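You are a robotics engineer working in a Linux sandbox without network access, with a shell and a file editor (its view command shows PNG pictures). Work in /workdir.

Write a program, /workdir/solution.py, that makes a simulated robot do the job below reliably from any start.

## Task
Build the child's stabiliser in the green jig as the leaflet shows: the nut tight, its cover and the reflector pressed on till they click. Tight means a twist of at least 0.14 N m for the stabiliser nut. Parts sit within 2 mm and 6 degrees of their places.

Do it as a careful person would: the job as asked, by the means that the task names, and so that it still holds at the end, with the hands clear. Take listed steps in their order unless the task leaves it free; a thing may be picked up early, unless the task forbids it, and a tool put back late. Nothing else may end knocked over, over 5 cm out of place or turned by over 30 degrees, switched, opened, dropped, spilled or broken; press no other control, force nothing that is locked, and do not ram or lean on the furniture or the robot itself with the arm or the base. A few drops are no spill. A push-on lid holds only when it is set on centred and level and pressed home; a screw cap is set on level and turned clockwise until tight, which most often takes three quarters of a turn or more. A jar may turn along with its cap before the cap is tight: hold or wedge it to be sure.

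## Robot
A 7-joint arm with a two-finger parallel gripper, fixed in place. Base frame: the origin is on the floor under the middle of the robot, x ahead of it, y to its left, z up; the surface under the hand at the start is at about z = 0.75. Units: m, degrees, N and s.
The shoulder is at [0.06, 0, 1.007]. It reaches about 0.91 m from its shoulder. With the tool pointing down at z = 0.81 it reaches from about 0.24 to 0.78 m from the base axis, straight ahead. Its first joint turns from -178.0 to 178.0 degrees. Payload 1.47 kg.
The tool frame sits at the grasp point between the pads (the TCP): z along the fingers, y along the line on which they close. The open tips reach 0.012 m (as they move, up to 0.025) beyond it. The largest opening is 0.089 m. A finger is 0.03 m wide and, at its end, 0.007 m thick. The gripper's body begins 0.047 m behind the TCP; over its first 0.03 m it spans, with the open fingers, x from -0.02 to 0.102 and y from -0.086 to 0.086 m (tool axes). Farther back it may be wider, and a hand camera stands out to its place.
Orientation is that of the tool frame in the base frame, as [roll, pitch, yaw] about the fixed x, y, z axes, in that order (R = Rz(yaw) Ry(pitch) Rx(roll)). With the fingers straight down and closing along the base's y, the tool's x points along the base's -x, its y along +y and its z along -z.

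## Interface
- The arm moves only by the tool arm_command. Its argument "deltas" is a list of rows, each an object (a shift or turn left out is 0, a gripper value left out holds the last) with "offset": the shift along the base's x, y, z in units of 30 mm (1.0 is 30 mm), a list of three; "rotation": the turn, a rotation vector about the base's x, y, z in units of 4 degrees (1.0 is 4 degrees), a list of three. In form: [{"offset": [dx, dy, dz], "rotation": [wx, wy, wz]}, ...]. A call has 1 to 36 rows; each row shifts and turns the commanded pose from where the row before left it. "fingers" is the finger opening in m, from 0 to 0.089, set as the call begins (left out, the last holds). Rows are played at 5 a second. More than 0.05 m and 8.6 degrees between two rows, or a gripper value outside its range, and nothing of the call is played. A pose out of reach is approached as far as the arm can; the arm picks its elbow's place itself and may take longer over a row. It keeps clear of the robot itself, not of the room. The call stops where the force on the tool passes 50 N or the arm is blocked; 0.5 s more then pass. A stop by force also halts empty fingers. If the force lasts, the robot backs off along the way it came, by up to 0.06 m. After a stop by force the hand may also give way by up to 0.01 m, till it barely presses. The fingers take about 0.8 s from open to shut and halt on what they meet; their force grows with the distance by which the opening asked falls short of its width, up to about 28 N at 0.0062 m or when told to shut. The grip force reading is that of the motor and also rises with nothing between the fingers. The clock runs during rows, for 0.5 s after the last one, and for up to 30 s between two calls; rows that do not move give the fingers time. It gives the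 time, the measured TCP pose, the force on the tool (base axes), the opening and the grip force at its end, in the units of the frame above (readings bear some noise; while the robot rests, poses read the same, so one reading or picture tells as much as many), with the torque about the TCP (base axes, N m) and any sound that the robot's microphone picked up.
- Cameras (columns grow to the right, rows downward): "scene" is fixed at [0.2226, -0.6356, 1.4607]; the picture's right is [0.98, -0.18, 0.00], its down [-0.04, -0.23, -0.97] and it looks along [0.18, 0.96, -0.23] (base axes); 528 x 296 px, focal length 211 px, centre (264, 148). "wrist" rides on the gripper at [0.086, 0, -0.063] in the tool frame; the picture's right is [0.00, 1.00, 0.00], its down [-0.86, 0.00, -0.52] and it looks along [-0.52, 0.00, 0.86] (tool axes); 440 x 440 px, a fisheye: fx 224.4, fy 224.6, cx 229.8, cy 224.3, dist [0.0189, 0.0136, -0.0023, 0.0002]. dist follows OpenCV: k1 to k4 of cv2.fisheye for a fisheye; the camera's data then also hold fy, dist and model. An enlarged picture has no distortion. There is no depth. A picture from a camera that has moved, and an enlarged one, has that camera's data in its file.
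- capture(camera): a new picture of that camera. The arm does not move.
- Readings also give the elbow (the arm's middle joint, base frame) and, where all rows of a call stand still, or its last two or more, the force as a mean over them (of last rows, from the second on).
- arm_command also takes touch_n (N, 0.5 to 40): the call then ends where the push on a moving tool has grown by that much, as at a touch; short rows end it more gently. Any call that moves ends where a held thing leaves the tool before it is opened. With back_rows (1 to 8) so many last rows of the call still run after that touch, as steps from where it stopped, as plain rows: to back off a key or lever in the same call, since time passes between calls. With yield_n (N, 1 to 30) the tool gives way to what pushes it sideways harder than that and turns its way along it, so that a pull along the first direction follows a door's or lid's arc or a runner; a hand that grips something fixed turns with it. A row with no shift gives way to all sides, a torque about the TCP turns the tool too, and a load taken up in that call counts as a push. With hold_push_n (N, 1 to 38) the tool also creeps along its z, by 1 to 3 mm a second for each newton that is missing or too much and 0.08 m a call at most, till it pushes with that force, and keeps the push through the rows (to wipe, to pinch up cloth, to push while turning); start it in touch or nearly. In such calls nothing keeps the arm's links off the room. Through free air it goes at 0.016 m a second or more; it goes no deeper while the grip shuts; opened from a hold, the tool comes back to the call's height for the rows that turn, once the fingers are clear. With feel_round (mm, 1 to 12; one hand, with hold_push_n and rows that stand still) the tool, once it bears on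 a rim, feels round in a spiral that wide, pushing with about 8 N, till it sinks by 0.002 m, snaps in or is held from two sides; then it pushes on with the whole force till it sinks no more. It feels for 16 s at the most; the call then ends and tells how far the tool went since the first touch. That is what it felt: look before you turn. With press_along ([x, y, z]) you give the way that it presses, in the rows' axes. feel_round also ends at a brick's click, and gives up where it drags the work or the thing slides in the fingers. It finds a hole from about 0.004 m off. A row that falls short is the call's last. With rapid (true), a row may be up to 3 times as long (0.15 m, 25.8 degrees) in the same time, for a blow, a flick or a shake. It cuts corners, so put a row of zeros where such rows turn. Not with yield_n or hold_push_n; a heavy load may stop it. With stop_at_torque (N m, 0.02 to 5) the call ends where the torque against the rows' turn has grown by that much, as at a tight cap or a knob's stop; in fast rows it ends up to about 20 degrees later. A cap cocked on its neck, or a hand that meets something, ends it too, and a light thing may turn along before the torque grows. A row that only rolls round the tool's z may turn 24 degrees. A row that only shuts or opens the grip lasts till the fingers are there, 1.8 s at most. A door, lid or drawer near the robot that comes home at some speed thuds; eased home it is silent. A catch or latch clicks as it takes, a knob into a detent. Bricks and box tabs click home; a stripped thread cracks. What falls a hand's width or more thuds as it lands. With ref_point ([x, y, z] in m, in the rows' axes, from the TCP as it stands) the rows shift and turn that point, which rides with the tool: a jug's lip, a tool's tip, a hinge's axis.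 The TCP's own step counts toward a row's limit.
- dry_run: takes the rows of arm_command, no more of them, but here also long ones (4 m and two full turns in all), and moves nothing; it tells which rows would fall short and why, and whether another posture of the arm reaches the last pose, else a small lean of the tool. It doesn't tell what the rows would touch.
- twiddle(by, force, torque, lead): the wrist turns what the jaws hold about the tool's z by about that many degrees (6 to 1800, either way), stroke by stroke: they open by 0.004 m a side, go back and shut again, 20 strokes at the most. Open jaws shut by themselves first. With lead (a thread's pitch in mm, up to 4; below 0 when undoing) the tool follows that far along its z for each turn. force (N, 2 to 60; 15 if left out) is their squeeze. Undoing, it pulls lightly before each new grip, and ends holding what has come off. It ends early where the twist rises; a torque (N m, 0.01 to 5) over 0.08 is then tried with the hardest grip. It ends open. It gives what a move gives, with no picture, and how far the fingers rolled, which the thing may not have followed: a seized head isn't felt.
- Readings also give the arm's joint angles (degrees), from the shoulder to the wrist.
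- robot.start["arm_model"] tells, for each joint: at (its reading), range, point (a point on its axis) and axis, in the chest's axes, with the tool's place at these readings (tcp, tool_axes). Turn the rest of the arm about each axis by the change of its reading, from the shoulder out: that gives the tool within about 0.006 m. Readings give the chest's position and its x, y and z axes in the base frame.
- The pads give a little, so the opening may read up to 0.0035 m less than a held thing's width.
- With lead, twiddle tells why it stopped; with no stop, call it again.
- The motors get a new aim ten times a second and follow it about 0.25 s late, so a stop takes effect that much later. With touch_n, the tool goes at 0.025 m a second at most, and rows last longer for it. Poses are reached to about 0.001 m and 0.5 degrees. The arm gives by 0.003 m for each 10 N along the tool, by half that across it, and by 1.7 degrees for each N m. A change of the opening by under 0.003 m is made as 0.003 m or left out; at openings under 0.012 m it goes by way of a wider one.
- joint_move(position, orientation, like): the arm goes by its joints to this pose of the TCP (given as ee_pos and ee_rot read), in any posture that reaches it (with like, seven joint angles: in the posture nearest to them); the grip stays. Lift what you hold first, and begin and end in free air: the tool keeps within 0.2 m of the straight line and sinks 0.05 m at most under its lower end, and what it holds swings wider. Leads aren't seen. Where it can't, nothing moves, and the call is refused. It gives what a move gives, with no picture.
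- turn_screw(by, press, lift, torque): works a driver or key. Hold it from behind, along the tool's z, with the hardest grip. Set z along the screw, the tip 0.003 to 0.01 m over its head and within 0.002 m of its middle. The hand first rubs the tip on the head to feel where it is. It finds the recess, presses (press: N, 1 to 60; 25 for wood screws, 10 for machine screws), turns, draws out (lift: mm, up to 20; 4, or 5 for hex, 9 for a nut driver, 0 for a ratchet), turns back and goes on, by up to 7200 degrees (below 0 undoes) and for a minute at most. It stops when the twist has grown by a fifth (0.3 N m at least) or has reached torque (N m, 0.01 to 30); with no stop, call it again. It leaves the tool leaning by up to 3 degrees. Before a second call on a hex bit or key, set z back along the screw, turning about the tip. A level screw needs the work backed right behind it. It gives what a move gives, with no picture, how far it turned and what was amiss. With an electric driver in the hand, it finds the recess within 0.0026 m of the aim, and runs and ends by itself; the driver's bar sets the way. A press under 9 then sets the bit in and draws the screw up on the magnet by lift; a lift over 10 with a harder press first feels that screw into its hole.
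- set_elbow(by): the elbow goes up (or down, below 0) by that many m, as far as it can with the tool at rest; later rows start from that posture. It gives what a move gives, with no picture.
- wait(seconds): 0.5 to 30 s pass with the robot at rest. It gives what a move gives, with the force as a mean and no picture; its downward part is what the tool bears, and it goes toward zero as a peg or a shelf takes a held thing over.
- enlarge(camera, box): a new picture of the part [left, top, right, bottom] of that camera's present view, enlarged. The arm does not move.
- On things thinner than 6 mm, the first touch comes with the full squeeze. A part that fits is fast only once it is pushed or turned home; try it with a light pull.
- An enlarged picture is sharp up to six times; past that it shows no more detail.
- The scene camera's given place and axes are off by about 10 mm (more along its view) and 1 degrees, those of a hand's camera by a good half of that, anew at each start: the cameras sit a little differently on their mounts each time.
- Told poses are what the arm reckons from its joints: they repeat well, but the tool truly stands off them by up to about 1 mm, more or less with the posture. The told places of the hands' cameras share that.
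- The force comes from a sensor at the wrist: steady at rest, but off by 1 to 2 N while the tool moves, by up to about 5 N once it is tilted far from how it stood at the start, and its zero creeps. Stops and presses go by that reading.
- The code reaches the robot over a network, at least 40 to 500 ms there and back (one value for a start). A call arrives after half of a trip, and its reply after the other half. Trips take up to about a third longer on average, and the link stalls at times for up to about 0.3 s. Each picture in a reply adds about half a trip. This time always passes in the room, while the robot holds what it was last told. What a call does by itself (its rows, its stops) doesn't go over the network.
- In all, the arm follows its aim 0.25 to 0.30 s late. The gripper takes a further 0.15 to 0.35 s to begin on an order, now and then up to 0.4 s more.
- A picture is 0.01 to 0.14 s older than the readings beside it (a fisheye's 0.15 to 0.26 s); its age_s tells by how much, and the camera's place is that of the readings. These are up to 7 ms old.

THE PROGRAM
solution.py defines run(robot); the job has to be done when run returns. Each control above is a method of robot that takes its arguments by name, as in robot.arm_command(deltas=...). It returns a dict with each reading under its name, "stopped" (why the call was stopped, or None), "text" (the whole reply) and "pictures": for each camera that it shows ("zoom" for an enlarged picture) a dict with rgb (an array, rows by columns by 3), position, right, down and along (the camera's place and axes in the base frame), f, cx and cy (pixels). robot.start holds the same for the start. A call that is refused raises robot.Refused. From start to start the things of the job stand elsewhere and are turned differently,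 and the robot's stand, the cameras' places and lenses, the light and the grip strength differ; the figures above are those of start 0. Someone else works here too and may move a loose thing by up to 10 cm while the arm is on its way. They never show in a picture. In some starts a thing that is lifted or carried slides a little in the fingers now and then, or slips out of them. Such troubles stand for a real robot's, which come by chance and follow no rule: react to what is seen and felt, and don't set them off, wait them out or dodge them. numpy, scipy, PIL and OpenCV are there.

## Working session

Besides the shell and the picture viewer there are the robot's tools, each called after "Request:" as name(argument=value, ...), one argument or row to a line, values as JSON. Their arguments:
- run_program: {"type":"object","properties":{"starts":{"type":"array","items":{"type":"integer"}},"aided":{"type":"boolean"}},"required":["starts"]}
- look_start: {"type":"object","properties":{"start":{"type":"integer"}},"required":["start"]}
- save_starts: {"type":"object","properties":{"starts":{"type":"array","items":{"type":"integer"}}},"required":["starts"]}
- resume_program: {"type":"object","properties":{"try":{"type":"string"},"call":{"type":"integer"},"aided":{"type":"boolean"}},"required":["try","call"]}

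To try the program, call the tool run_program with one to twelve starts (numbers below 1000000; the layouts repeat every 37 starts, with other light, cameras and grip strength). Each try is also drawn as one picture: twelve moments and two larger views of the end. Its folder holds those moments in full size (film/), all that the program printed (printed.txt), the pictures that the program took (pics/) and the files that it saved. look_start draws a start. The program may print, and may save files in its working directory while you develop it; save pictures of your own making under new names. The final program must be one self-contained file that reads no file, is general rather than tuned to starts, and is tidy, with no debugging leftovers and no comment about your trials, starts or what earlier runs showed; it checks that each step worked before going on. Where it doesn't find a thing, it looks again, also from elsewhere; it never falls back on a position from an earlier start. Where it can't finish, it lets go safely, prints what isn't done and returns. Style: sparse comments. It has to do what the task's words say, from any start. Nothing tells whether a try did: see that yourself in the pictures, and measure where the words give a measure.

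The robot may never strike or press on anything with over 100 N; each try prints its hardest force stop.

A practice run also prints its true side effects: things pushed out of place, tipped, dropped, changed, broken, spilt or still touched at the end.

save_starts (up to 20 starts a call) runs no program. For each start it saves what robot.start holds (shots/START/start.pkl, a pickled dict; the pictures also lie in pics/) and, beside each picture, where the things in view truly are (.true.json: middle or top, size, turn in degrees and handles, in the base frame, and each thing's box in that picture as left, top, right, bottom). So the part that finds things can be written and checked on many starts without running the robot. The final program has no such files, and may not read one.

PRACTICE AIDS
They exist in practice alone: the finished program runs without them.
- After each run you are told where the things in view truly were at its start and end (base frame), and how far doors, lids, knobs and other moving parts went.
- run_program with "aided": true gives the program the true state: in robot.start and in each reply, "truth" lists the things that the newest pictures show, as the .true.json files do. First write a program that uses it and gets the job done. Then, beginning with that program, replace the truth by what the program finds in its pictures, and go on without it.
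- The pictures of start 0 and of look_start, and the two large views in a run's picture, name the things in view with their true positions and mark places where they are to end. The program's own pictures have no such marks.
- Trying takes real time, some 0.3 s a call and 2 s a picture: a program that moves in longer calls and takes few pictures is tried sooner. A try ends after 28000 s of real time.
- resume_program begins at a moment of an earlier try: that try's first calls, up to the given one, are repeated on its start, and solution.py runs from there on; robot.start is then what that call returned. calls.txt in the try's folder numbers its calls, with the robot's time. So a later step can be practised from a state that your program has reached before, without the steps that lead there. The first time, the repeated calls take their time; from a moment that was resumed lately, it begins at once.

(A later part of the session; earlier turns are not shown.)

```bash
cd /workdir && cat src/a_core.py src/b_view.py src/c_things.py src/c_units.py
```

```text
"""Builds the child's stabiliser in the green jig. Lengths are in mm, angles in degrees."""
from collections import namedtuple
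from functools import lru_cache
from itertools import product

import cv2
import numpy as np
from scipy.optimize import least_squares
from scipy.spatial import cKDTree
from scipy.spatial.transform import Rotation

UP = np.array([0.0, 0.0, 1.0])
OPEN = 88.0


class Trouble(Exception):
    """A step did not work."""


class Lost(Exception):
    """The job cannot be finished."""


# ---------------------------------------------------------------- geometry

def vec(*xs):
    return np.array(xs, float)


def norm(v):
    return np.linalg.norm(v, axis=-1)


def wrap(angle, period=360.0):
    return (angle + period / 2) % period - period / 2


def bearing(v):
    return np.degrees(np.arctan2(v[1], v[0]))


def turn(*rotvec):
    return cv2.Rodrigues(np.radians(vec(*rotvec)))[0]


def turn_of(R):
    return np.degrees(Rotation.from_matrix(R).as_rotvec())


class Frame:
    def __init__(self, p, R=np.eye(3)):
        self.p, self.R = np.array(p, float), R

    def __call__(self, *local):
        return np.asarray(local[0] if len(local) == 1 else local, float) @ self.R.T + self.p

    def __mul__(self, other):
        return Frame(self(other.p), self.R @ other.R)

    def local(self, points):
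        return (points - self.p) @ self.R

    def inverse(self):
        return Frame(-self.p @ self.R, self.R.T)

    def moved(self, shift):
        return Frame(self.p + shift, self.R)

    @property
    def yaw(self):
        return bearing(self.R[:, 0])

    @property
    def lean(self):
        return np.degrees(np.arccos(np.clip(self.R[2, 2], -1, 1)))


def upright(p, yaw=0.0):
    return Frame(p, turn(0, 0, yaw))


def tool_frame(p, yaw, tilt=0.0):
    """Fingers down with the camera towards yaw; a tilt swings the camera over the fingertips."""
    return Frame(p, turn(0, 0, yaw) @ turn(0, -tilt, 0) @ np.diag([1.0, -1.0, -1.0]))


def tool_angles(tool):
    yaw = wrap(bearing(tool.R[:, 1]) + 90)
    return yaw, np.degrees(np.arctan2(tool.R[2, 0], -tool.R[2, 2]))


def box_distance(points, middle, half):
    out = np.abs(points - middle) - half
    return norm(np.maximum(out, 0)) + np.minimum(out.max(-1), 0)


class Box:
    def __init__(self, x, y, z, frame=Frame((0, 0, 0))):
        self.span, self.frame = np.sort(vec(x, y, z)), frame
        self.middle, self.half = self.span.mean(1), np.ptp(self.span, axis=1) / 2

    def at(self, frame):
        return Box(*self.span, frame * self.frame)

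    def distance(self, points):
        return box_distance(self.frame.local(points), self.middle, self.half)

    def hides(self, eye, points, margin=0.0):
        eye = self.frame.local(eye)
        way = self.frame.local(points) - eye + 1e-9
        a, b = (self.span[:, 0] - margin - eye) / way, (self.span[:, 1] + margin - eye) / way
        return np.maximum(np.minimum(a, b).max(-1), 0) < np.minimum(np.maximum(a, b).min(-1), 1)

    def skin(self, step=6.0):
        axes = [np.linspace(lo, hi, int(np.ceil((hi - lo) / step)) + 1) for lo, hi in self.span]
        grid = np.stack(np.meshgrid(*axes), -1).reshape(-1, 3)
        return self.frame(grid[((grid == self.span[:, 0]) | (grid == self.span[:, 1])).any(1)])


def drum(radius, low, high):
    """Points on the wall and top of an upright cylinder."""
    rims = [(radius, z) for z in np.linspace(low, high, int((high - low) / 6) + 2)]
    rims += [(r, high) for r in np.arange(0.1, radius, 6)]
    return np.vstack([ring(r, z, int(r * 1.5) + 6)[:, :3] for r, z in rims])


# Outlines are rows of a point and its tangent.
def ring(radius, z, n=48, start=0.0, end=360.0, x=0.0):
    a = np.radians(start + (np.arange(n) + 0.5) * (end - start) / n)
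    return np.c_[x + radius * np.cos(a), radius * np.sin(a), np.full(n, z), -np.sin(a), np.cos(a), np.zeros(n)]


def line(a, b, n=10):
    a, b = vec(*a), vec(*b)
    return np.c_[a + np.linspace(0.1, 0.9, n)[:, None] * (b - a), np.tile((b - a) / norm(b - a), (n, 1))]


def hexagon(flats, z):
    corners = ring(flats / 3 ** 0.5, z, 6)[:, :3]
    return np.vstack([line(corners[k - 1], corners[k], 8) for k in range(6)])


def facing(outline, eye):
    """Which points of an anticlockwise outline lie on a wall that the eye sees."""
    return (np.cross(outline[:, 3:], UP) * (eye - outline[:, :3])).sum(1) > 0


def near_side(outline, eye):
    return outline[facing(outline, eye)]


def far_side(outline, eye):
    return outline[~facing(outline, eye)]


def flanks(radius, low, high, eye, n=12):
    """The two side lines of an upright cylinder."""
    away = np.hypot(eye[0], eye[1])
    if away < radius + 25:
        return np.zeros((0, 6))
    angles = np.radians(bearing(eye)) + vec(-1, 1) * np.arccos(radius / away)
    feet = radius * np.c_[np.cos(angles), np.sin(angles)]
    return np.vstack([line((*f, low), (*f, high), n) for f in feet])


# ---------------------------------------------------------------- the arm

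def tip_depth(gap):
    """How far the fingertips reach beyond the tool's origin."""
    return np.sqrt(55.0 ** 2 - (gap / 2 - 9.0) ** 2) - 30.0


# The gripper's body, the wrist and the camera.
HAND_BODY = [Box((-22, 22), (-53, 53), (-78, -47)), Box((-28, 28), (-53, 53), (-95, -78)), Box((-39, 39), (-53, 53), (-160, -95)),
             Box((-62, -30), (-18, 18), (-130, -78)), Box((-48, 48), (-62, 62), (-300, -160)),
             Box((66, 108), (-15, 15), (-88, -46)), Box((30, 90), (-7, 7), (-125, -70))]


@lru_cache(None)
def finger_boxes(gap, side=1):
    """A finger from its tip to its root, then its bent outer link in slices."""
    tip, inner = tip_depth(gap), gap / 2
    swing = np.radians(60.5) - np.arcsin((inner - 9) / 55)
    elbow = 35 + 55.5 * np.cos(swing), -91 + 55.5 * np.sin(swing)
    sizes = [(15.5, inner + 8, tip - 16, tip), (16, inner + 15, tip - 44, tip - 16), (17, inner + 24, -50, tip - 44)]
    cuts = np.linspace(-95, tip - 44, 8)
    for low, high in zip(cuts, cuts[1:]):
        outer = np.interp(np.clip(elbow[1], low, high), (-98, elbow[1] - 3, elbow[1] + 6, tip - 44), (46, elbow[0], elbow[0], inner + 19))
        sizes.append((9, outer + 1, low, high))
    return [Box((-x, x), (side * inner, side * outer), z) for x, outer, *z in sizes]


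@lru_cache(None)
def half_hand(gap):
    """The middles and half sizes of the boxes on one side of the hand."""
    boxes = finger_boxes(gap) + HAND_BODY
    return np.array([box.middle for box in boxes]), np.array([box.half for box in boxes])


class Arm:
    def __init__(self, robot):
        self.robot, self.clicks = robot, 0
        self.read(robot.start)
        self.aim = self.tool
        model = robot.start["arm_model"]
        chest = vec(*robot.start["chest position"]) * 1000
        self.zero, self.limits = vec(*model["at"]), np.array(model["range"])
        self.pivots = np.array(model["point"]) * 1000 + chest
        self.axes = np.array(model["axis"]) / norm(np.array(model["axis"]))[:, None]
        self.home = Frame(vec(*model["tcp"]) * 1000 + chest, self.tool.R)
        self.shoulder = self.pivots[0]

    def read(self, reply):
        self.reply = reply
        self.tool = Frame(vec(*reply["ee_pos"]) * 1000, Rotation.from_euler("xyz", reply["ee_rot"], degrees=True).as_matrix())
        self.gap = reply["finger_gap"] * 1000
        self.force = vec(*reply["wrist_force"])
        self.joints = vec(*reply["joint angles"])
        self.clicks += any(sound in str(reply.get("heard")) for sound in ("snap", "click"))
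        return reply

    def forward(self, joints):
        chain, pivots, axes = Frame((0, 0, 0)), [], []
        for pivot, axis, angle in zip(self.pivots, self.axes, joints - self.zero):
            pivots.append(chain(pivot))
            axes.append(chain.R @ axis)
            R = turn(*axis * angle)
            chain = chain * Frame(pivot - R @ pivot, R)
        return chain * self.home, np.array(pivots), np.array(axes)

    def wrist_roll(self, tool):
        return wrap(bearing(tool.p - self.shoulder) - tool_angles(tool)[0])

    def wrist_point(self, tool):
        flange = tool(0, 0, -247)
        out = flange - self.shoulder
        out -= tool.R[:, 2] * (out @ tool.R[:, 2])
        return flange - 76 * out / norm(out)

    def stretch(self, tool):
        return norm(self.wrist_point(tool) - self.shoulder)

    def wrist_angles(self, tool):
        """About how the last three joints stand for this pose, with the elbow up."""
        out = self.wrist_point(tool) - self.shoulder
        span = norm(out)
        droop = np.degrees(np.arccos(np.clip((351 ** 2 + span ** 2 - 298 ** 2) / (702 * span), -1, 1)) - np.arcsin(out[2] / span)) + 12.75
        along, aside, above = tool.R[:, 2] @ turn(0, 0, bearing(out)) @ turn(0, droop, 0)
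        hinge = np.cross(turn(0, 0, bearing(out)) @ turn(0, droop, 0)[:, 0], tool.R[:, 2]) @ tool.R
        return np.degrees([np.arctan2(aside, -above), np.arccos(along), np.arctan2(-hinge[0], -hinge[1])])

    def reaches(self, tool, slack=0):
        twist, bend, roll = self.wrist_angles(tool)
        return 230 - slack < self.stretch(tool) < 641 + slack / 4 and abs(self.wrist_roll(tool)) < 158 + slack \
            and abs(twist) < 95 + slack and bend > 24 - slack and abs(roll) < 160 + slack

    def tangled(self):
        return abs(self.joints[6] - self.wrist_angles(self.tool)[2]) > 60 or self.joints[5] < 5

    def pulled_in(self, tool):
        inward = (self.shoulder - tool.p) * (1, 1, 0)
        for _ in range(4):
            tool = tool.moved(inward / norm(inward) * max(0, self.stretch(tool) - 640) * 1.2)
        return tool

    def posture(self, tool):
        """Joint angles for the pose with the elbow up."""
        joints = vec(bearing(tool.p - self.shoulder), 20, 0, 90, 0, 70, self.wrist_roll(tool))
        for _ in range(40):
            now, pivots, axes = self.forward(joints)
            miss = np.r_[tool.p - now.p, 300 * np.radians(turn_of(tool.R @ now.R.T))]
            J = np.r_[np.cross(axes, now.p - pivots).T, 300 * axes.T]
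            step = np.degrees(J.T @ np.linalg.solve(J @ J.T + 100 * np.eye(6), miss))
            joints = np.clip(joints + step * min(1, 20 / (np.abs(step).max() + 1e-9)), *self.limits.T)
        return joints

    def swing_to(self, tool):
        angles = Rotation.from_matrix(tool.R).as_euler("xyz", degrees=True)
        self.read(self.robot.joint_move(position=(tool.p / 1000).tolist(), orientation=angles.tolist(),
                                        like=self.posture(tool).tolist()))
        self.aim = self.tool

    def between(self, a, b, step, angle=8.0):
        """Poses from a to b that turn the way round the wrist allows."""
        (yaw_a, tilt_a), (yaw_b, tilt_b) = tool_angles(a), tool_angles(b)
        sweep = wrap(bearing(b.p - self.shoulder) - bearing(a.p - self.shoulder)) - self.wrist_roll(b) + self.wrist_roll(a)
        n = int(max(norm(b.p - a.p) / step, np.hypot(sweep, tilt_b - tilt_a) / angle)) + 1
        return [tool_frame(a.p + (b.p - a.p) * k / n, yaw_a + sweep * k / n, tilt_a + (tilt_b - tilt_a) * k / n)
                for k in range(1, n)] + [b]

    def play(self, steps, **options):
        """Runs steps of shift and turn; tells whether they all ran."""
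        rows = [{"offset": (shift / 30).tolist(), "rotation": (spin / 4).tolist()} for shift, spin in steps]
        for k in range(0, len(rows), 36):
            if self.read(self.robot.arm_command(deltas=rows[k:k + 36], **options))["stopped"]:
                self.aim = self.tool
                return False
        # The tool scatters round its aim, so each reading corrects the aim only in part.
        miss = self.tool.p - self.aim.p - sum(shift for shift, _ in steps)
        self.aim = self.tool.moved(-0.7 * miss * (norm(miss) < 2))
        return True

    def follow(self, poses, **options):
        steps = [(b.p - a.p, turn_of(b.R @ a.R.T)) for a, b in zip([self.aim] + poses, poses)]
        return self.play(steps + still(2), **options)

    def move(self, tool, step=35.0, **options):
        return self.follow(self.between(self.aim, tool, step), **options)

    def shift(self, by, step=20.0, **options):
        n = int(norm(by) / step) + 1
        return self.play([(by / n, np.zeros(3))] * n + still(2), **options)

    def fingers(self, gap):
        rows = 4 + int(abs(gap - self.gap) / 20)
        self.play(still(rows), fingers=min(gap, OPEN) / 1000)

    def twiddle(self, **options):
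        """Turns what is between the fingers, then draws them off it and unwinds the wrist."""
        reply = self.read(self.robot.twiddle(**options))
        self.aim = self.tool
        self.shift(UP * 25)
        excess = self.joints[6] - np.clip(self.joints[6], -100, 100)
        rows = int(abs(excess) / 8) + 1
        self.play([(np.zeros(3), UP * excess / rows)] * rows + still(2))
        return reply

    def rest(self):
        self.read(self.robot.wait(seconds=0.5))


def still(rows):
    return [(np.zeros(3), np.zeros(3))] * rows


# ---------------------------------------------------------------- pictures

class View:
    """A picture from the hand camera, whose told place is corrected by the mount error."""

    def __init__(self, picture, tool, gap, error):
        self.rgb = picture["rgb"]
        self.smooth = cv2.GaussianBlur(self.rgb.astype(np.float32), (0, 0), 0.8)
        u, _, v = np.linalg.svd(np.c_[picture["right"], picture["down"], picture["along"]])
        self.told = Frame(vec(*picture["position"]) * 1000, u @ v)
        self.focal = vec(picture["f"], picture.get("fy", picture["f"]))
        self.centre = vec(picture["cx"], picture["cy"]) - 0.5
        self.dist = picture.get("dist")
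        self.tool, self.gap = tool, gap
        self.eye = self.told * error

    def project(self, points, eye=None):
        d = (eye or self.eye).local(points)
        if self.dist is None:
            return d[..., :2] / np.maximum(d[..., 2:], 1e-3) * self.focal + self.centre
        r = norm(d[..., :2])[..., None] + 1e-9
        t = np.arctan2(r, d[..., 2:])
        return d[..., :2] / r * t * np.polyval([*self.dist[::-1], 1], t * t) * self.focal + self.centre

    def sample(self, image, pixels):
        flat = pixels.reshape(-1, pixels.shape[-2], 2).astype(np.float32)
        values = cv2.remap(image, flat, None, cv2.INTER_LINEAR, borderMode=cv2.BORDER_REPLICATE)
        return values.reshape(pixels.shape[:-1] + image.shape[2:])

    def shows(self, points, boxes=(), margin=1.0):
        pixels = self.project(points)
        seen = ((pixels > 3) & (pixels < vec(*self.rgb.shape[1::-1]) - 4)).all(-1)
        if self.dist is not None:
            seen &= norm(pixels - self.centre) < 225
        for box in finger_boxes(round(self.gap))[:3] + finger_boxes(round(self.gap), -1)[:3] + HAND_BODY[:1]:
            seen &= ~box.at(self.tool).hides(self.eye.p, points, margin)
        for box in boxes:
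            seen &= ~box.hides(self.eye.p, points)
        return seen

    def scale(self, point):
< truncated lines 377-620 >
... return fit([view], sheet_shape, frames[-1], (4, 4, 0, 0, 0, 1.5), (4, 2))[0] if max(scores) > 0.4 else None
# A part's frame lies at the foot of its axis.
def bolt_shape(eye):
    head = hexagon(16.9, 6.4)
    head = head[~Box((-5, 5), (-5, 5), (6.4, 65)).hides(eye, head[:, :3])]
    return np.vstack([head, tip_shape(eye - (0, 0, 65)) + (0, 0, 65, 0, 0, 0), flanks(4.9, 42, 62, eye)])


def tip_shape(eye):
    return np.vstack([ring(4.0, 0, 32), near_side(ring(4.85, -0.9, 32), eye)])


def washer_shape(eye):
    return np.vstack([ring(12.4, 2.4, 64), ring(5.55, 2.5, 40)])


def bush_shape(eye):
    return np.vstack([ring(5.3, 33.4), far_side(ring(7.5, 33.5), eye), flanks(7.5, 8, 32, eye)])


def wheel_shape(eye):
    rim = ring(46.95, 21.0, 96)
    return np.vstack([ring(7.8, 32.8), ring(14.7, 33.0), rim[~Box((-14, 14), (-14, 14), (0, 33)).hides(eye, rim[:, :3])]])


def nut_shape(eye):
    return np.vstack([hexagon(16.9, 8.4), ring(5.3, 8.4, 32)])


def cover_shape(eye):
    return np.vstack([far_side(ring(12.0, 15.25, 64), eye), near_side(ring(12.8, 0.5, 64), eye), flanks(12.85, 1, 13, eye)])


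def reflector_shape(eye):
    return np.vstack([ring(10.65, 13.5, 64), near_side(ring(11.4, 5.3), eye)])


# The leg's frame lies under its bolt hole, with x towards the slot.
LEG_BEND = [(0, 0), (65, 0), (99, 36), (152, 36)]
REFLECTOR_HOLE = 42.0


def leg_shape(eye):
    edges = [ring(5.35, 4, 32), ring(2.8, 4, 16, x=REFLECTOR_HOLE), ring(12.9, 4, 24, 90, 270), ring(12.9, 40, 24, -90, 90, 152)]
    for (x0, z0), (x1, z1) in zip(LEG_BEND, LEG_BEND[1:]):
        edges += [line((x0, y, z0 + 4), (x1, y, z1 + 4), 16) for y in (-12.9, 12.9)]
    return np.vstack(edges)


LEG_BOXES = [Box((-13, 66), (-13, 13), (0, 4)), Box((97, 165), (-13, 13), (36, 40)),
             Box((0, 50), (-13, 13), (0, 4), Frame((65, 0, 0), turn(0, -46.6, 0)))]
LEG_REST = [Box((-8, 152), (-22, 22), (-20, -12)), Box((8, 32), (-22, 22), (-12, 0)), Box((122, 150), (-22, 22), (-12, 36))]
PEG_BOARD = [Box((-25, 25), (-25, 25), (-20, -10)), Box((-3, 3), (-3, 3), (-10, 4))]


class Kind:
    """A sort of part, made of drums or boxes; a period of 60 makes the first drum a hexagon. The fingers
    close to width round the point grip, and their lowest corner stays above low. It counts as seen when
    a picture shows the share bar of its outline."""

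    def __init__(self, name, stuffs, from_above, bar, width, grip, low, drums=(), boxes=(), bore=(0, 0), period=0, two_way=False):
        self.name, self.stuffs, self.from_above, self.bar = name, stuffs, from_above, bar
        self.width, self.grip, self.low = width, vec(*grip), low
        self.drums, self.slabs, self.bore, self.period, self.two_way = drums, boxes, bore, period, two_way
        self.boxes = list(boxes) + [Box((-r, r), (-r, r), z) for r, *z in drums]
        self.body = np.vstack([box.skin() for box in boxes] + [drum(*size) for size in drums])
        self.middle = (self.body.min(0) + self.body.max(0)) / 2
        self.size = np.ptp(self.body, axis=0).max() / 2
        self.round = drums[period == 60:]
        edges = [ring(r, z, min(int(4 * r), 90)) for r, *ends in self.round for z in ends]
        edges += [ring(bore[0], z, int(4 * bore[0])) for z in (0, bore[1])]
        if period == 60:
            radius, _, top = drums[0]
            edges += [hexagon(radius * 3 ** 0.5, z)[::2] for z in (0, top)]
            edges += [line(corner, corner + UP * top, 4) for corner in ring(radius, 0, 6)[:, :3]]
        if boxes:
            edges += [from_above(None), from_above(None) - (0, 0, 4, 0, 0, 0)]
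        self.edges = np.vstack(edges)

    def contains(self, points):
        r, z = np.hypot(points[..., 0], points[..., 1]), points[..., 2]
        inside = [(r < radius - (0.2, 1.4)[(radius, low, high) not in self.round]) & (z > low - 0.01) & (z < high + 0.01)
                  for radius, low, high in self.drums] + [box.distance(points) < -0.2 for box in self.slabs]
        return np.any(inside, 0) & ~((r < self.bore[0] + 0.1) & (z < self.bore[1] + 0.1))

    def outline(self, eye):
        """All the edges that the eye sees."""
        edges = np.vstack([self.edges] + [flanks(r, low, high, eye, int((high - low) / 2)) for r, low, high in self.round])
        way = (eye - self.middle) / norm(eye - self.middle)
        return edges[~self.contains(edges[:, None, :3] + np.geomspace(0.7, 2 * self.size, 16)[:, None] * way).any(1)]

    def shape(self, eye):
        """From above, only the edges that show best."""
        away = eye - self.grip
        return self.from_above(eye) if away[2] > 0.3 * norm(away) else self.outline(eye)


BOLT = Kind("bolt", ["steel", "tinted"], bolt_shape, 0.6, 10, (0, 0, 52), 34, [(9.8, 0, 6.4), (5, 6.4, 65)], period=60)
WASHER = Kind("washer", ["steel", "tinted"], washer_shape, 0.55, 25, (0, 0, 2.5), -2, [(12.5, 0, 2.5)], bore=(5.4, 2.5), two_way=True)
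BUSH = Kind("bush", ["brass"], bush_shape, 0.55, 15, (0, 0, 24), 10, [(7.5, 0, 34)], bore=(5.3, 34), two_way=True)
WHEEL = Kind("wheel", ["pink"], wheel_shape, 0.55, 30, (0, 0, 28), 21, [(58, 0, 21), (15, 21, 33)], bore=(7.8, 33))
LEG = Kind("leg", ["steel"], leg_shape, 0.4, 26, (58, 0, 2), -7, boxes=LEG_BOXES, period=360)
NUT = Kind("nut", ["steel", "tinted"], nut_shape, 0.62, 17, (0, 0, 5.5), 1.6, [(9.8, 0, 8.4)], bore=(5.3, 8.4), period=60, two_way=True)
COVER = Kind("cover", ["black", "steel"], cover_shape, 0.7, 26, (0, 0, 9), 2, [(12.9, 0, 15), (1, 15, 18)], bore=(10.5, 14))
REFLECTOR = Kind("reflector", ["orange", "black", "steel"], reflector_shape, 0.7, 23, (0, 0, 10), 6, [(2.6, 0, 5), (11.5, 5, 12.2), (9.5, 12.2, 14.8)])


class Part:
    def __init__(self, kind, frame, fallen=False):
        self.kind, self.frame, self.fallen = kind, frame, fallen

    @property
    def middle(self):
        return self.frame(self.kind.middle)

    def points(self):
        return self.frame(self.kind.body)


def colours(view, bench_tint, boxes):
    """Maps of how well each pixel of an enlarged picture shows each stuff, and of what is in sight."""
    red, yellow, light = (tint - bench for tint, bench in zip(tints(view.smooth), bench_tint))
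    grey = ramp(red + yellow, -0.13, -0.25) * ramp(red, -0.36, -0.27) * ramp(red, 0.05, -0.03)
    maps = {"steel": grey * ramp(light, -0.85, -0.45), "black": grey * ramp(light, -0.25, -0.5),
            "pink": ramp(red, 0.1, 0.25) * ramp(yellow, -0.2, -0.35), "orange": ramp(red, 0.02, 0.1) * ramp(yellow, 0.12, 0.3),
            "brass": ramp(yellow, 0.15, 0.35) * ramp(red, 0.4, 0.3), "dark": ramp(light, -0.7, -1.3),
            "tinted": ramp(yellow, -0.08, -0.16) * ramp(red, 0.4, 0.28) * ramp(red, -0.42, -0.33) * ramp(light, -0.9, -0.6),
            "green": greenness(view), "bench": ramp(np.abs(red + yellow), 0.2, 0.1) * ramp(np.abs(red), 0.12, 0.07) * ramp(light, -1.1, -0.8)}
    maps.update({"no " + name: 1 - shade for name, shade in maps.items()})
    pixels = np.dstack(np.meshgrid(*[np.arange(2.0, size, 4) for size in view.rgb.shape[1::-1]]))
    in_sight = cv2.erode(view.shows(view.eye.p + view.ray(pixels) * 2000, boxes, 3.0).astype(np.float32), np.ones((3, 3)))
    return maps, cv2.resize(in_sight, view.rgb.shape[1::-1])


def rings(z, *radii):
    return np.vstack([ring(r, z, 10)[:, :3] for r in radii])


def bars(x0, x1, y, z0, z1=None):
    return np.vstack([line((x0, side, z0), (x1, side, z0 if z1 is None else z1), 6)[:, :3] for side in (-y, y)])


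# The stuffs that show above the spot where a part stands; the leg's spot lies under its flat end.
MARKS = {
    BOLT: [("steel", rings(65, 2)), ("steel", rings(6.4, 7)), ("no steel", rings(6, 14)), ("no steel", rings(65, 9))],
    WASHER: [("steel", rings(2.5, 7.5, 10.5)), ("no steel", rings(2.5, 3.5)), ("no steel", rings(2.5, 15.5))],
    BUSH: [("brass", rings(34, 6.3)), ("dark", rings(34, 3)), ("no dark", rings(34, 6.8)), ("no brass", rings(34, 11))],
    WHEEL: [("pink", rings(33, 11)), ("pink", rings(21, 44)), ("steel", rings(21, 52)), ("no pink", rings(21, 52))],
    LEG: [("steel", bars(-45, 15, 8, 4)), ("steel", bars(45, 110, 9, 40)), ("steel", bars(15, 49, 7, 4, 40)),
          ("no steel", bars(-50, 15, 18, 4)), ("no steel", bars(50, 110, 18, 40)),
          ("no steel", bars(66, 102, 1, 40)), ("no steel", rings(4, 2) - (50, 0, 0))],
    NUT: [("steel", rings(8.4, 7)), ("no steel", rings(8.4, 3)), ("no steel", rings(8.4, 12))],
    COVER: [("black", rings(16, 4, 9)), ("no black", rings(12, 17))],
    REFLECTOR: [("orange", rings(15, 3, 8)), ("no orange", rings(15, 13))],
}


class Sight:
    """An enlarged picture sorted into stuffs."""

    def __init__(self, view, bench_tint, boxes):
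        self.view = view
        self.maps, self.in_sight = colours(view, bench_tint, boxes)

    def read(self, stuff, points):
        """How much of the stuff shows at the points, and whether they are in sight."""
        pixels = self.view.project(points)
        return self.view.sample(self.maps[stuff], pixels), self.view.sample(self.in_sight, pixels)

    def beside(self, known, margin):
        """A map of what is in sight and not among the known points."""
        image = self.in_sight.copy()
        radii = np.clip(margin * self.view.focal[0] / norm(known - self.view.eye.p), 1, 40).astype(int).tolist()
        for pixel, radius in zip(np.clip(self.view.project(known), -999, 999).astype(int).tolist(), radii):
            cv2.circle(image, pixel, radius, 0, -1)
        return image

    def evidence(self, kind, known):
        """A map that is 1 where the part's stuff shows, -1 on plain ground and 0 on known things."""
        own = np.max([self.maps[stuff] for stuff in kind.stuffs], 0)
        plain = np.max([self.maps[stuff] for stuff in ("bench", "green", "pink") if stuff not in kind.stuffs], 0)
        return (own * self.beside(known, 4) - plain * (1 - own) * self.in_sight).astype(np.float32)

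    def likeness(self, marks, spots, R):
        score, sure = np.ones(len(spots)), np.ones(len(spots))
        for stuff, points in marks:
            shade, seen = self.read(stuff, spots[:, None] + points @ R.T)
            score *= (shade * seen).sum(1) / (seen.sum(1) + 1e-6)
            sure = np.minimum(sure, ramp(seen.mean(1), 0.5, 0.9))
        return score, sure


def spot_parts(sights, kind, spots):
    """Scores and frames of the likeliest places of an upright part among the spots."""
    stuff, points = MARKS[kind][0]
    probe, headings, origin = (UP * 4, range(0, 360, 4), (-50, 0, 0)) if kind is LEG else (points[0], (0,), (0, 0, 0))
    hints = [sight.read(stuff, spots + probe) for sight in sights]
    near = spots[sum(shade * seen for shade, seen in hints) > 0.3 * sum(seen for _, seen in hints) + 0.1][:30000]
    found = []
    for heading in headings if len(near) else ():
        scores, sure = np.moveaxis([sight.likeness(MARKS[kind], near, turn(0, 0, heading)) for sight in sights], 1, 0)
        score = (scores * sure).sum(0) / np.maximum(sure.sum(0), 1)
        for _ in range(5):
            best = score.argmax()
            if score[best] > 0.15:
                found.append((score[best], upright(near[best], heading) * Frame(origin)))
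            score[norm(near - near[best]) < 15] = 0
    return sorted(found, key=lambda find: -find[0])


def blobs(sight, kind, known, level):
    """The places, at about that level, of patches that may be the part."""
    view = sight.view
    patches = cv2.morphologyEx((sight.evidence(kind, known) > 0.5).astype(np.uint8), cv2.MORPH_OPEN, np.ones((3, 3)))
    _, _, stats, middles = cv2.connectedComponentsWithStats(cv2.morphologyEx(patches, cv2.MORPH_CLOSE, np.ones((5, 5))))
    for (_, _, wide, high, area), way in zip(stats[1:], view.ray(middles[1:])):
        point = view.eye.p + way * (level - view.eye.p[2]) / way[2]
        scale = view.scale(point)
        if area / scale ** 2 > 5 * kind.size and max(wide, high) / scale < 2.7 * kind.size + 4:
            yield point


def find_pose(sights, kind, guess, known, boxes, level):
    """The frame of a part that lies anyhow near the guess, from several views, and the share of its outline found."""
    views, maps = [sight.view for sight in sights], [sight.evidence(kind, known) for sight in sights]

    def shade(points):
        return np.mean([view.sample(image, view.project(points)) for view, image in zip(views, maps)], 0)

    step, reach = 1.2 + kind.size / 30, kind.size + 22
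    cells = np.vstack([ground((*guess[:2], z), 0, reach, reach, step) for z in np.arange(level, level + 120, step)])
    cells = cells[shade(cells) > 0.6]
    if len(cells) < 10:
        return None, 0.0
    middle = cells[np.argmax(cKDTree(cells).query_ball_point(cells, min(kind.size, 12), return_length=True))]
    for _ in range(6):
        middle = cells[norm(cells - middle) < 1.3 * kind.size].mean(0)
    body = kind.body[::len(kind.body) // 60 + 1]
    centre, shifts = kind.body.mean(0), cube_of(2 + kind.size / 12, 2 + kind.size / 12)
    turns = attitudes(int(min(1.5 * kind.size ** 2, 1200)), range(0, 360, 15) if kind is LEG else range(0, 60, 20) if kind is NUT else (0,))
    ups = (0.5, 2) if kind is WHEEL else (-0.1, 2) if kind.two_way else (-2, 2)
    if kind is REFLECTOR:
        lens = max(sight.read("orange", middle + cube_of(6, 3))[0].mean() for sight in sights)
        ups = (-0.5, 2) if lens > 0.12 else (-2, 0.2)
    lowest = middle[2] + ((body - centre) @ turns[:, 2].T).min(0)
    turns = turns[(ups[0] < turns[:, 2, 2]) & (turns[:, 2, 2] < ups[1]) & (lowest > min(level - 9, lowest.max() - 3))]
    fills = np.array([shade(middle + shift + (body - centre) @ turns.transpose(0, 2, 1)).mean(1) for shift in shifts])
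    frames = [Frame(middle + shifts[fills[:, k].argmax()] * (kind.size > 20) - turns[k] @ centre, turns[k])
              for k in np.argsort(-fills.max(0))[:260]]
    frames, tried, fits = rank(views, kind.outline, frames, cube_of(6, 1.2), boxes, 0.8, 0.3), [], []
    for frame in [frame for frame in frames if abs(frame.R[2, 2]) > 0.999][:2] + frames:
        if len(tried) < 10 and all(norm(turn_of(frame.R @ other.R.T)) > 12 if kind is LEG else frame.R[:, 2] @ other.R[:, 2] < 0.985
                                   for other in tried):
            tried.append(frame)
            slack = (3, 3, 3, 10, 10, 15 * bool(kind.period))
            frame, support = max((fit(views, kind.outline, frame, slack, reaches, boxes, frame.R)
                                  for reaches in ((2.5, 1.5, 1.0, 0.6, 0.4), (0.8, 0.6, 0.5, 0.4))), key=lambda f: f[1])
            count = sum(len(view.outline(kind.outline, frame, boxes)) for view in views)
            merit = (support - 0.25) * count * (0.6 + shade(frame(body)[None]).mean()) * (1.15 if abs(frame.R[2, 2]) > 0.995 else 1)
            fits.append((merit * ramp(frame(kind.body)[:, 2].min() - level, -9, -2), support, frame))
    _, support, frame = max(fits, key=lambda f: f[0])
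    if kind.two_way and frame.lean > 90:
        frame = frame * Frame(2 * kind.middle, turn(0, 180, 0))
    return frame, support
```

```bash
cd /workdir && cat src/d_site.py src/e_find.py
```

```text
# ---------------------------------------------------------------- the workplace

class Site:
    """What stands where, and how the hand gets round it."""

    def __init__(self, robot):
        self.arm = Arm(robot)
        self.camera = Camera(self.arm)
        self.level = 750.0
        self.jig = self.leaflet = self.bench_tint = None
        self.loose = []
        self.built = []
        self.stands = []
        self.clutter = self.bulk = np.zeros((0, 3))

    # -- keeping clear

    def screens(self):
        """What may hide a loose part."""
        boxes = [box.at(part.frame) for part in self.built if part.kind is not WHEEL for box in part.kind.boxes]
        return [SHEET.at(self.leaflet * SHEET_SLOPE), POST.at(self.jig)] + boxes

    def obstacles(self, without=()):
        points = [self.leaflet(LEAFLET_POINTS), self.jig(JIG_POINTS), self.bulk] + [box.skin() for box in self.stands]
        return np.vstack(points + [part.points() for part in self.loose + self.built if part not in without])

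    def clearance(self, tool, gap, points, load=()):
        """The least distance, up to 25, from the hand and what it holds to the points and the bench."""
        middles, halves = half_hand(round(gap))
        heights = tool(middles)[:, 2] - halves @ np.abs(tool.R[2]) - self.level
        heights[:2] += 10
        least = min(25, heights.min(), norm(points - self.arm.wrist_point(tool)).min(initial=200) - 65)
        local = tool.local(points)
        near = local[(np.abs(local - (23, 0, -138)) < (105, 105, 185)).all(1)]
        near[:, 1] = np.abs(near[:, 1])
        least = box_distance(near[:, None], middles, halves).min(initial=least)
        for box in load:
            height = tool(box.frame(box.middle))[2] - box.half @ np.abs(tool.R[2] @ box.frame.R) - self.level
            least = min(height, box.distance(local).min(initial=least))
        return least

    def route(self, goal, load=()):
        """A way to the goal that rises only where something is in the way; a load is carried low."""
        arm, points, step = self.arm, np.vstack([self.obstacles(), self.clutter]), 20 if load else 26
        ends = [arm.tool, goal]
        room = [self.clearance(end, arm.gap, points, load) - 1.5 for end in ends]
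        if room[1] < -2:
            raise Trouble("something is in the hand's way")

        def free(pose):
            need = [r + 0.2 * norm((pose.p - end.p)[:2]) + 0.3 * norm(turn_of(pose.R @ end.R.T)) for r, end in zip(room, ends)]
            if min(norm((pose.p - end.p)[:2]) for end in ends) < 1:
                need = [n - np.clip(r - 2, 0, 14) for n, r in zip(need, room)]
            return (arm.reaches(pose, 16) or min(norm((pose.p - end.p)[:2]) for end in ends) < 30) \
                and self.clearance(pose, arm.gap, points, load) > min(14, *need)

        def lifted(pose, z):
            return pose if any(pose is end and z == end.p[2] for end in ends) else arm.pulled_in(pose.moved(UP * (z - pose.p[2])))

        def lowest(pose):
            floor = min(end.p[2] for end in ends) if load and pose not in ends else pose.p[2]
            return next((z for z in np.arange(floor, self.level + 450, 7) if pose in ends or free(lifted(pose, z))), np.inf)

        ways = []
        for front in (np.inf, 0, -50):
            stops = [ends[0]] + [end.moved(self.jig.R[:, 1] * (front - self.jig.local(end.p)[1]))
                                 for end in ends if self.jig.local(end.p)[1] > front + 10] + [goal]
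            track = [ends[0]] + [pose for a, b in zip(stops, stops[1:]) for pose in arm.between(a, b, step)]
            heights, k = np.array([lowest(pose) for pose in track]), np.arange(len(track))
            heights = (heights - 1.5 * step * np.maximum(np.abs(k - k[:, None]) - 1, 0)).max(1)
            for extra in (0, 15, 40, 80) if np.isfinite(heights).all() else ():
                stops = [ends[0]] + [lifted(pose, z + extra) for pose, z in zip(track, heights)] + [goal]
                way = [pose for a, b in zip(stops, stops[1:]) for pose in arm.between(a, b, step + 1, 8.3)]
                if all(free(pose) for pose in way):
                    ways.append((heights.max() + extra + 4 * len(way), way))
                    break
        if not ways:
            raise Trouble("there is no free way for the hand")
        return min(ways, key=lambda way: way[0])[1]

    def go(self, goal, load=()):
        arm = self.arm
        if not load and arm.tangled():
            arm.shift(UP * max(5, self.level + 330 - arm.tool.p[2]))
            self.swing_over(self.jig(0, -60, 0))
        if not arm.follow(self.route(goal, load)) or norm(arm.tool.p - goal.p) + norm(turn_of(arm.tool.R @ goal.R.T)) > 8:
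            raise Trouble("the move ended early")

    def viewpoint(self, point, height, aside=(0, 0, 0)):
        """A pose from which the camera looks down on the point."""
        arm, mount, points = self.arm, self.camera.mount, self.obstacles()
        inward = (arm.shoulder - point) * (1, 1, 0)
        options = []
        for pull, roll, tilt in product(range(0, 281, 35), range(-135, 136, 30), (0, 15, 30)):
            eye = point + UP * height + aside + inward / norm(inward) * pull
            R = tool_frame(eye, bearing(-inward) - roll, tilt).R
            tool = Frame(eye - R @ mount.p, R)
            sight = tool.R.T @ (point - eye)
            off_best = np.degrees(np.arccos(sight @ turn(0, -16, 0)[:, 2] / norm(sight)))
            if off_best < 32 and arm.reaches(tool):
                options.append((pull + 3 * off_best + 0.3 * abs(arm.wrist_roll(tool) - arm.wrist_roll(arm.tool)), len(options), eye, tool))
        for screens in (self.screens(), self.screens()[:1]):
            for _, _, eye, tool in sorted(options):
                if not any(box.hides(eye, point, 8) for box in screens) and self.clearance(tool, arm.gap, points) > 20:
                    return tool
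        raise Trouble("there is no place to look from")

    # -- finding the jig

    def find_jig(self):
        arm, camera = self.arm, self.camera
        arm.shift(UP * max(5, self.level + 370 - arm.tool.p[2]), fingers=OPEN / 1000)
        first = np.clip(bearing(arm.tool.p - arm.shoulder), -60, 60)
        headings = sorted(np.arange(-100, 101, 40), key=lambda h: abs(h - first))
        for heading in [first] + headings:
            self.swing_over(upright(arm.shoulder, heading)(420, 0, 0))
            plate = spot_jig(camera.wide(), self.level)
            if plate is None:
                continue
            self.swing_over(plate.p)
            wide = camera.wide()
            plate = spot_jig(wide, self.level)
            if plate is None:
                continue
            view = camera.close(plate.p, 125)
            ways = [search(view, jig_shape, spins(plate * upright((-63 * side, 0, 0), 90 - 90 * side), range(-4, 5)), grid_of(12, 1))
                    for side in (1, -1)]
            sockets = [fit([view], socket_shape, way, (3, 3, 5, 0, 0, 2), (2, 1))[1] for way in ways]
            self.jig = fit([view], jig_shape, ways[int(np.argmax(sockets))], (3, 3, 5, 0, 0, 2), (2, 1))[0]
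            if max(sockets) > 0.5:
                self.read_bench(wide)
                self.find_leaflet(wide)
                return
        raise Trouble("the jig was not found")

    def swing_over(self, point):
        out = point - self.arm.shoulder
        spot = upright((*self.arm.shoulder[:2], self.level + 360), bearing(out))(np.clip(np.hypot(*out[:2]) - 60, 340, 520), 0, 0)
        self.arm.swing_to(tool_frame(spot, bearing(out), 20))
        self.arm.rest()

    def read_bench(self, view):
        strip = ground(self.jig(0, -60, 0), self.jig.yaw, 180, 25, 5)
        self.bench_tint = np.median(np.array(tints(view.sample(view.smooth, view.project(strip))))[:, view.shows(strip)], axis=1)

    def find_leaflet(self, view):
        self.leaflet = spot_leaflet(view, self.leaflet or self.jig * upright((60, 120, 0)), self.bench_tint, 130, 27)
        if self.leaflet is None:
            raise Trouble("the leaflet was not found")

    def calibrate(self):
        """Finds the jig's place and the camera's mount error together, from views all round."""
        views, points = [], self.obstacles()
        stations = [(60, 10, (30, -50, 210), 125), (120, 0, (0, -30, 160), 70), (180, 28, (10, 0, 170), 70),
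                    (180, 0, (0, 0, 135), 60), (180, -18, (20, -10, 200), 125), (235, 0, (0, -10, 140), 60),
                    (-50, 0, (-20, -30, 170), 70), (0, 20, (-40, -30, 170), 70)]
        poses = [(tool_frame(self.jig(place), self.jig.yaw + yaw, tilt), radius) for yaw, tilt, place, radius in stations]
        for tool, radius in sorted(poses, key=lambda pose: self.arm.wrist_roll(pose[0])):
            if self.arm.reaches(tool) and self.clearance(tool, self.arm.gap, points) > 22:
                self.go(tool)
                views.append(self.camera.close(self.jig(radius - 55, 0, 12), radius))
        if len(views) < 4:
            raise Trouble("too few views of the jig")
        seen = []
        for view in views:
            way = search(view, jig_shape, spins(self.jig, range(-2, 3)), grid_of(20, 0.8))
            seen.append(fit([view], jig_shape, way, (3, 3, 6, 1, 1, 2), (2.5, 1.2, 0.6))[0])

        def unpack(x):
            return (self.jig.moved(x[:3]) * upright((0, 0, 0), x[3]), Frame(x[4:7], turn(*x[7:])))

        x = np.zeros(10)
        for reach in (1.0, 0.6, 0.4, 0.3):
            pairs = [match(view, jig_shape, way, reach) for view, way in zip(views, seen)]

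            def misses(x):
                jig, error = unpack(x)
                return np.concatenate([softened(miss(jig, view.told * error), reach) * weight
                                       for view, (miss, weight) in zip(views, pairs)] + [x[4:7] / 20, x[7:] / 3])

            x = least_squares(misses, x, method="lm").x
            jig, error = unpack(x)
            for view in views:
                view.eye = view.told * error
            seen = [fit([view], jig_shape, jig, (0.4, 0.4, 0.4, 0, 0, 0), (0.6,))[0] for view in views]
        self.jig, self.camera.error, self.level = jig, error, jig.p[2]
        self.leaflet = self.leaflet.moved(UP * (self.level - self.leaflet.p[2]))
        if np.median([norm(way.p - jig.p) for way in seen]) > 0.8:
            raise Trouble("the views of the jig do not agree")


# ---------------------------------------------------------------- finding the parts

STATIONS = [(-380, 40), (-270, 190), (-250, 10), (-110, -10), (30, -30), (170, -30), (300, -10), (380, 150)]
STANDS = {WASHER: PEG_BOARD, LEG: LEG_REST}
STAND_HEIGHT = 20.0
BENCH_FRONT = -125.0


class Finder(Site):
    def __init__(self, robot):
        super().__init__(robot)
        self.last_seen = {}
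        self.bare = np.zeros((0, 4))
        self.looks = 0

    def on_ground(self, points):
        """The points put down on the bench or on what stands there."""
        points = points * (1, 1, 0) + UP * self.level
        wheels = [Box((-48, 48), (-48, 48), (0, 21), part.frame) for part in self.built if part.kind is WHEEL]
        for box in [PLATE.at(self.jig)] + wheels:
            top = points * (1, 1, 0) + UP * box.frame(0, 0, box.span[2, 1])[2]
            points = np.where(box.distance(top - UP)[..., None] < 0, top, points)
        return points

    def on_stand(self, part):
        return part.kind in STANDS and part.frame.lean < 8 and abs(part.frame.p[2] - self.level - STAND_HEIGHT) < 4 \
            and PLATE.at(self.jig).distance(part.frame.p) > 25

    def note(self, part):
        self.loose.append(part)
        if self.on_stand(part):
            self.stands += [box.at(part.frame) for box in STANDS[part.kind]]

    def forget(self, part):
        self.loose.remove(part)
        self.last_seen[part.kind] = part.middle

    def known(self):
        """Points on the parts whose places are known, of the wheel only on its tyre."""
        return np.vstack([np.zeros((0, 3))] + [part.frame(part.kind.body[(part.kind is not WHEEL) | (norm(part.kind.body[:, :2]) > 50)])
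                                               for part in self.loose + self.built])

    def sight(self, view):
        return Sight(view, self.bench_tint, self.screens())

    def look_from(self, point, height, aside, radius):
        """A picture of the point from above and a shift aside, or None where the hand cannot get."""
        try:
            self.go(self.viewpoint(point, height, aside))
        except Trouble:
            return None
        return self.camera.close(point, radius)

    def look_round(self, point, radius):
        """Pictures of the point from three sides."""
        self.looks += 1
        asides = [upright((0, 0, 0), self.jig.yaw + 120 * k + 50 * self.looks)(70, 0, 0) for k in range(3)]
        return [view for view in (self.look_from(point, 160, aside, radius) for aside in asides) if view]

    def look_at(self, part, margin=9):
        return self.camera.close(part.middle, part.kind.size * 1.1 + margin)

    def survey(self, wanted):
        """Looks over the whole bench and lists the loose parts that stand as they are meant to."""
        self.arm.fingers(OPEN)
        views = []
        for station in sorted(STATIONS, reverse=self.jig.local(self.arm.tool.p)[0] > 30):
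            views.append(self.look_from(self.jig(*station, 0), 330, np.zeros(3), 175))
            if station[0] == 30 and views[-1]:
                self.find_leaflet(self.camera.wide())
        sights = [self.sight(view) for view in views if view]
        if len(sights) < 4:
            raise Trouble("too few views of the bench")
        self.loose = []
        for kind in dict.fromkeys(wanted):
            self.detect(sights, kind, wanted.count(kind))
        self.map_bench(sights)

    def detect(self, sights, kind, count):
        spots = ground(self.jig(0, 90, 0), self.jig.yaw, 540, 215, 3 if kind.size > 40 else 1.5)
        found = spot_parts(sights, kind, self.on_ground(spots))
        if kind in STANDS:
            found += [(score * 1.4, frame) for score, frame in spot_parts(sights, kind, spots + UP * STAND_HEIGHT)]
        for _, frame in sorted(found, key=lambda find: -find[0]):
            part = Part(kind, frame)
            alike = [other for other in self.loose + self.built if other.kind is kind]
            if count and all(norm((part.middle - other.middle)[:2]) > 20 for other in alike):
                self.note(part)
                count -= 1

    def map_bench(self, sights):
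        """Notes how wide the bench is bare at each spot, and what else lies about; big things count as tall."""
        step, self.bulk = 3.0, np.zeros((0, 3))
        known, spots = self.obstacles(), ground(self.jig(0, 90, 0), self.jig.yaw, 540, 215, step)

        def shows_bench(points):
            return np.max([np.prod(sight.read("bench", points), 0) for sight in sights], 0) > 0.5

        def apart(points, others):
            return cKDTree(others[:, :2]).query(points[..., :2])[0]

        bare = cv2.medianBlur(shows_bench(spots).astype(np.uint8), 3)
        under_parts = apart(spots, np.vstack([self.jig.p] + [part.points() for part in self.loose])) < 10
        self.bare = np.dstack([spots, cv2.distanceTransform(bare | under_parts, cv2.DIST_L2, 5) * step])[::3, ::3].reshape(-1, 4)
        clutter, bulk = [], [self.bulk]
        for sight in sights:
            strange = sight.view.sample(sight.beside(known, 10) * sight.maps["no bench"].astype(np.float32), sight.view.project(spots)) > 0.5
            strange &= (self.jig.local(spots)[..., 1] > BENCH_FRONT + 30) & (LEAFLET_FOOT.at(self.leaflet).distance(spots) > 8)
            _, patches, stats, _ = cv2.connectedComponentsWithStats(cv2.morphologyEx(strange.astype(np.uint8), cv2.MORPH_OPEN, np.ones((4, 4))))
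            clutter.append(((patches > 0) & (bare == 0))[::2, ::2])
            big = spots[::2, ::2][((patches > 0) & (stats[patches, 4] * step ** 2 > 2500))[::2, ::2]]
            for height in (20, 50, 80) if len(big) else ():
                points = big + (sight.view.eye.p - big) * height / (sight.view.eye.p[2] - self.level)
                bulk.append(points[~shows_bench(points[None])[0]])
        self.clutter = spots[::2, ::2][np.any(clutter, 0)] + UP * 12
        self.bulk = np.unique(np.round(np.vstack(bulk) / 6), axis=0) * 6

    def free_spots(self, kind):
        """Bare spots well away from other things, the assembly and the bench's edge; the roomy and near ones first."""
        spots, local = self.bare[:, :3], self.jig.local(self.bare[:, :3])
        room = np.minimum(self.bare[:, 3], cKDTree(self.obstacles()[:, :2]).query(spots[:, :2])[0]) - min(kind.size, 45)
        away = norm((spots - self.arm.shoulder)[:, :2])
        cost = norm(spots - self.arm.tool.p) - 12 * np.minimum(room, 45) + 4 * np.maximum(-40 - local[:, 1], 0)
        cost[(room < 5) | (local[:, 1] < BENCH_FRONT + 50) | (norm(local[:, :2]) < 100 + kind.size) | (away < 330) | (away > 640)] = np.inf
        chosen = []
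        while len(chosen) < 6 and np.isfinite(cost.min()):
            chosen.append(spots[cost.argmin()])
            cost[norm(spots - chosen[-1]) < 45] = np.inf
        return chosen

    def seek(self, kind):
        """Looks for a part however it lies, first where it was last seen and then all over the bench."""
        self.arm.fingers(OPEN)
        near = self.last_seen.get(kind, self.jig.p) * (1, 1, 0) + UP * self.level
        stations = sorted((self.jig(*station, 0) for station in STATIONS), key=lambda station: norm(station - near))
        for places in ([near] * 3 + stations, [near] * 3 + stations[::-1]):
            tried = []
            for place in places:
                self.looks += 1
                view = self.look_from(place, 330, upright((0, 0, 0), 137 * self.looks)(70, 0, 0), 175)
                spots = blobs(self.sight(view), kind, self.known(), self.level + 8) if view else ()
                for spot in sorted(spots, key=lambda spot: norm(spot - near)):
                    if self.jig.local(spot)[1] > BENCH_FRONT - 10 and norm((spot - self.arm.shoulder)[:2]) < 900 \
                            and norm(spot - near) < (160 if place is near else 1000) and all(norm(spot - other) > 20 for other in tried):
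                        tried.append(spot)
                        part = self.locate(kind, self.on_ground(spot))
                        if part:
                            self.note(part)
                            return part
        raise Lost(f"the {kind.name} is nowhere to be seen")

    def locate(self, kind, spot):
        sights = [self.sight(view) for view in self.look_round(spot + UP * 10, kind.size * 1.2 + 30)]
        if len(sights) < 2:
            return None
        frame, support = find_pose(sights, kind, spot, self.known(), self.screens(), self.level)
        return Part(kind, frame, fallen=True) if support > 0.35 else None

    def measure(self, part):
        """Takes a close look at a loose part, to find exactly where it is; gives the picture."""
        kind, screens = part.kind, self.screens()
        self.go(self.viewpoint(part.middle + UP * 5, 170))
        view = self.look_at(part, 18)
        if part.fallen:
            if part.frame.lean < 10 and kind is not LEG and abs(part.frame.p[2] - self.on_ground(part.frame.p)[2]) < 3:
                part.frame = upright(self.on_ground(part.frame.p), part.frame.yaw)
            frame = search(view, kind.shape, [part.frame], grid_of(3, 0.3), screens)
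            part.frame, _ = fit([view], kind.shape, frame, (2, 2, 0.3, 0, 0, 3 * bool(kind.period)), boxes=screens)
            return view
        spots = ground(part.middle, 0, 16 + kind.size / 3, 16 + kind.size / 3, 1.0)
        spots = spots * (1, 1, 0) + UP * (self.level + STAND_HEIGHT) if self.on_stand(part) else self.on_ground(spots)
        angles, fits = {0: (0,), 60: range(0, 60, 4), 360: range(-9, 10)}[kind.period], []
        for frame in [frame for _, frame in spot_parts([self.sight(view)], kind, spots)[:1]] + [part.frame]:
            frame = search(view, kind.shape, spins(frame, angles, frame(kind.middle)), grid_of(5, 0.3), screens)
            fits.append(fit([view], kind.shape, frame, (2, 2, 0.3, 0, 0, 3 * bool(kind.period)), boxes=screens))
        frame, support = max(fits, key=lambda f: f[1])
        if support < kind.bar:
            self.forget(part)
            raise Trouble(f"the {kind.name} is not where it seemed to be")
        part.frame = frame
        return view
```

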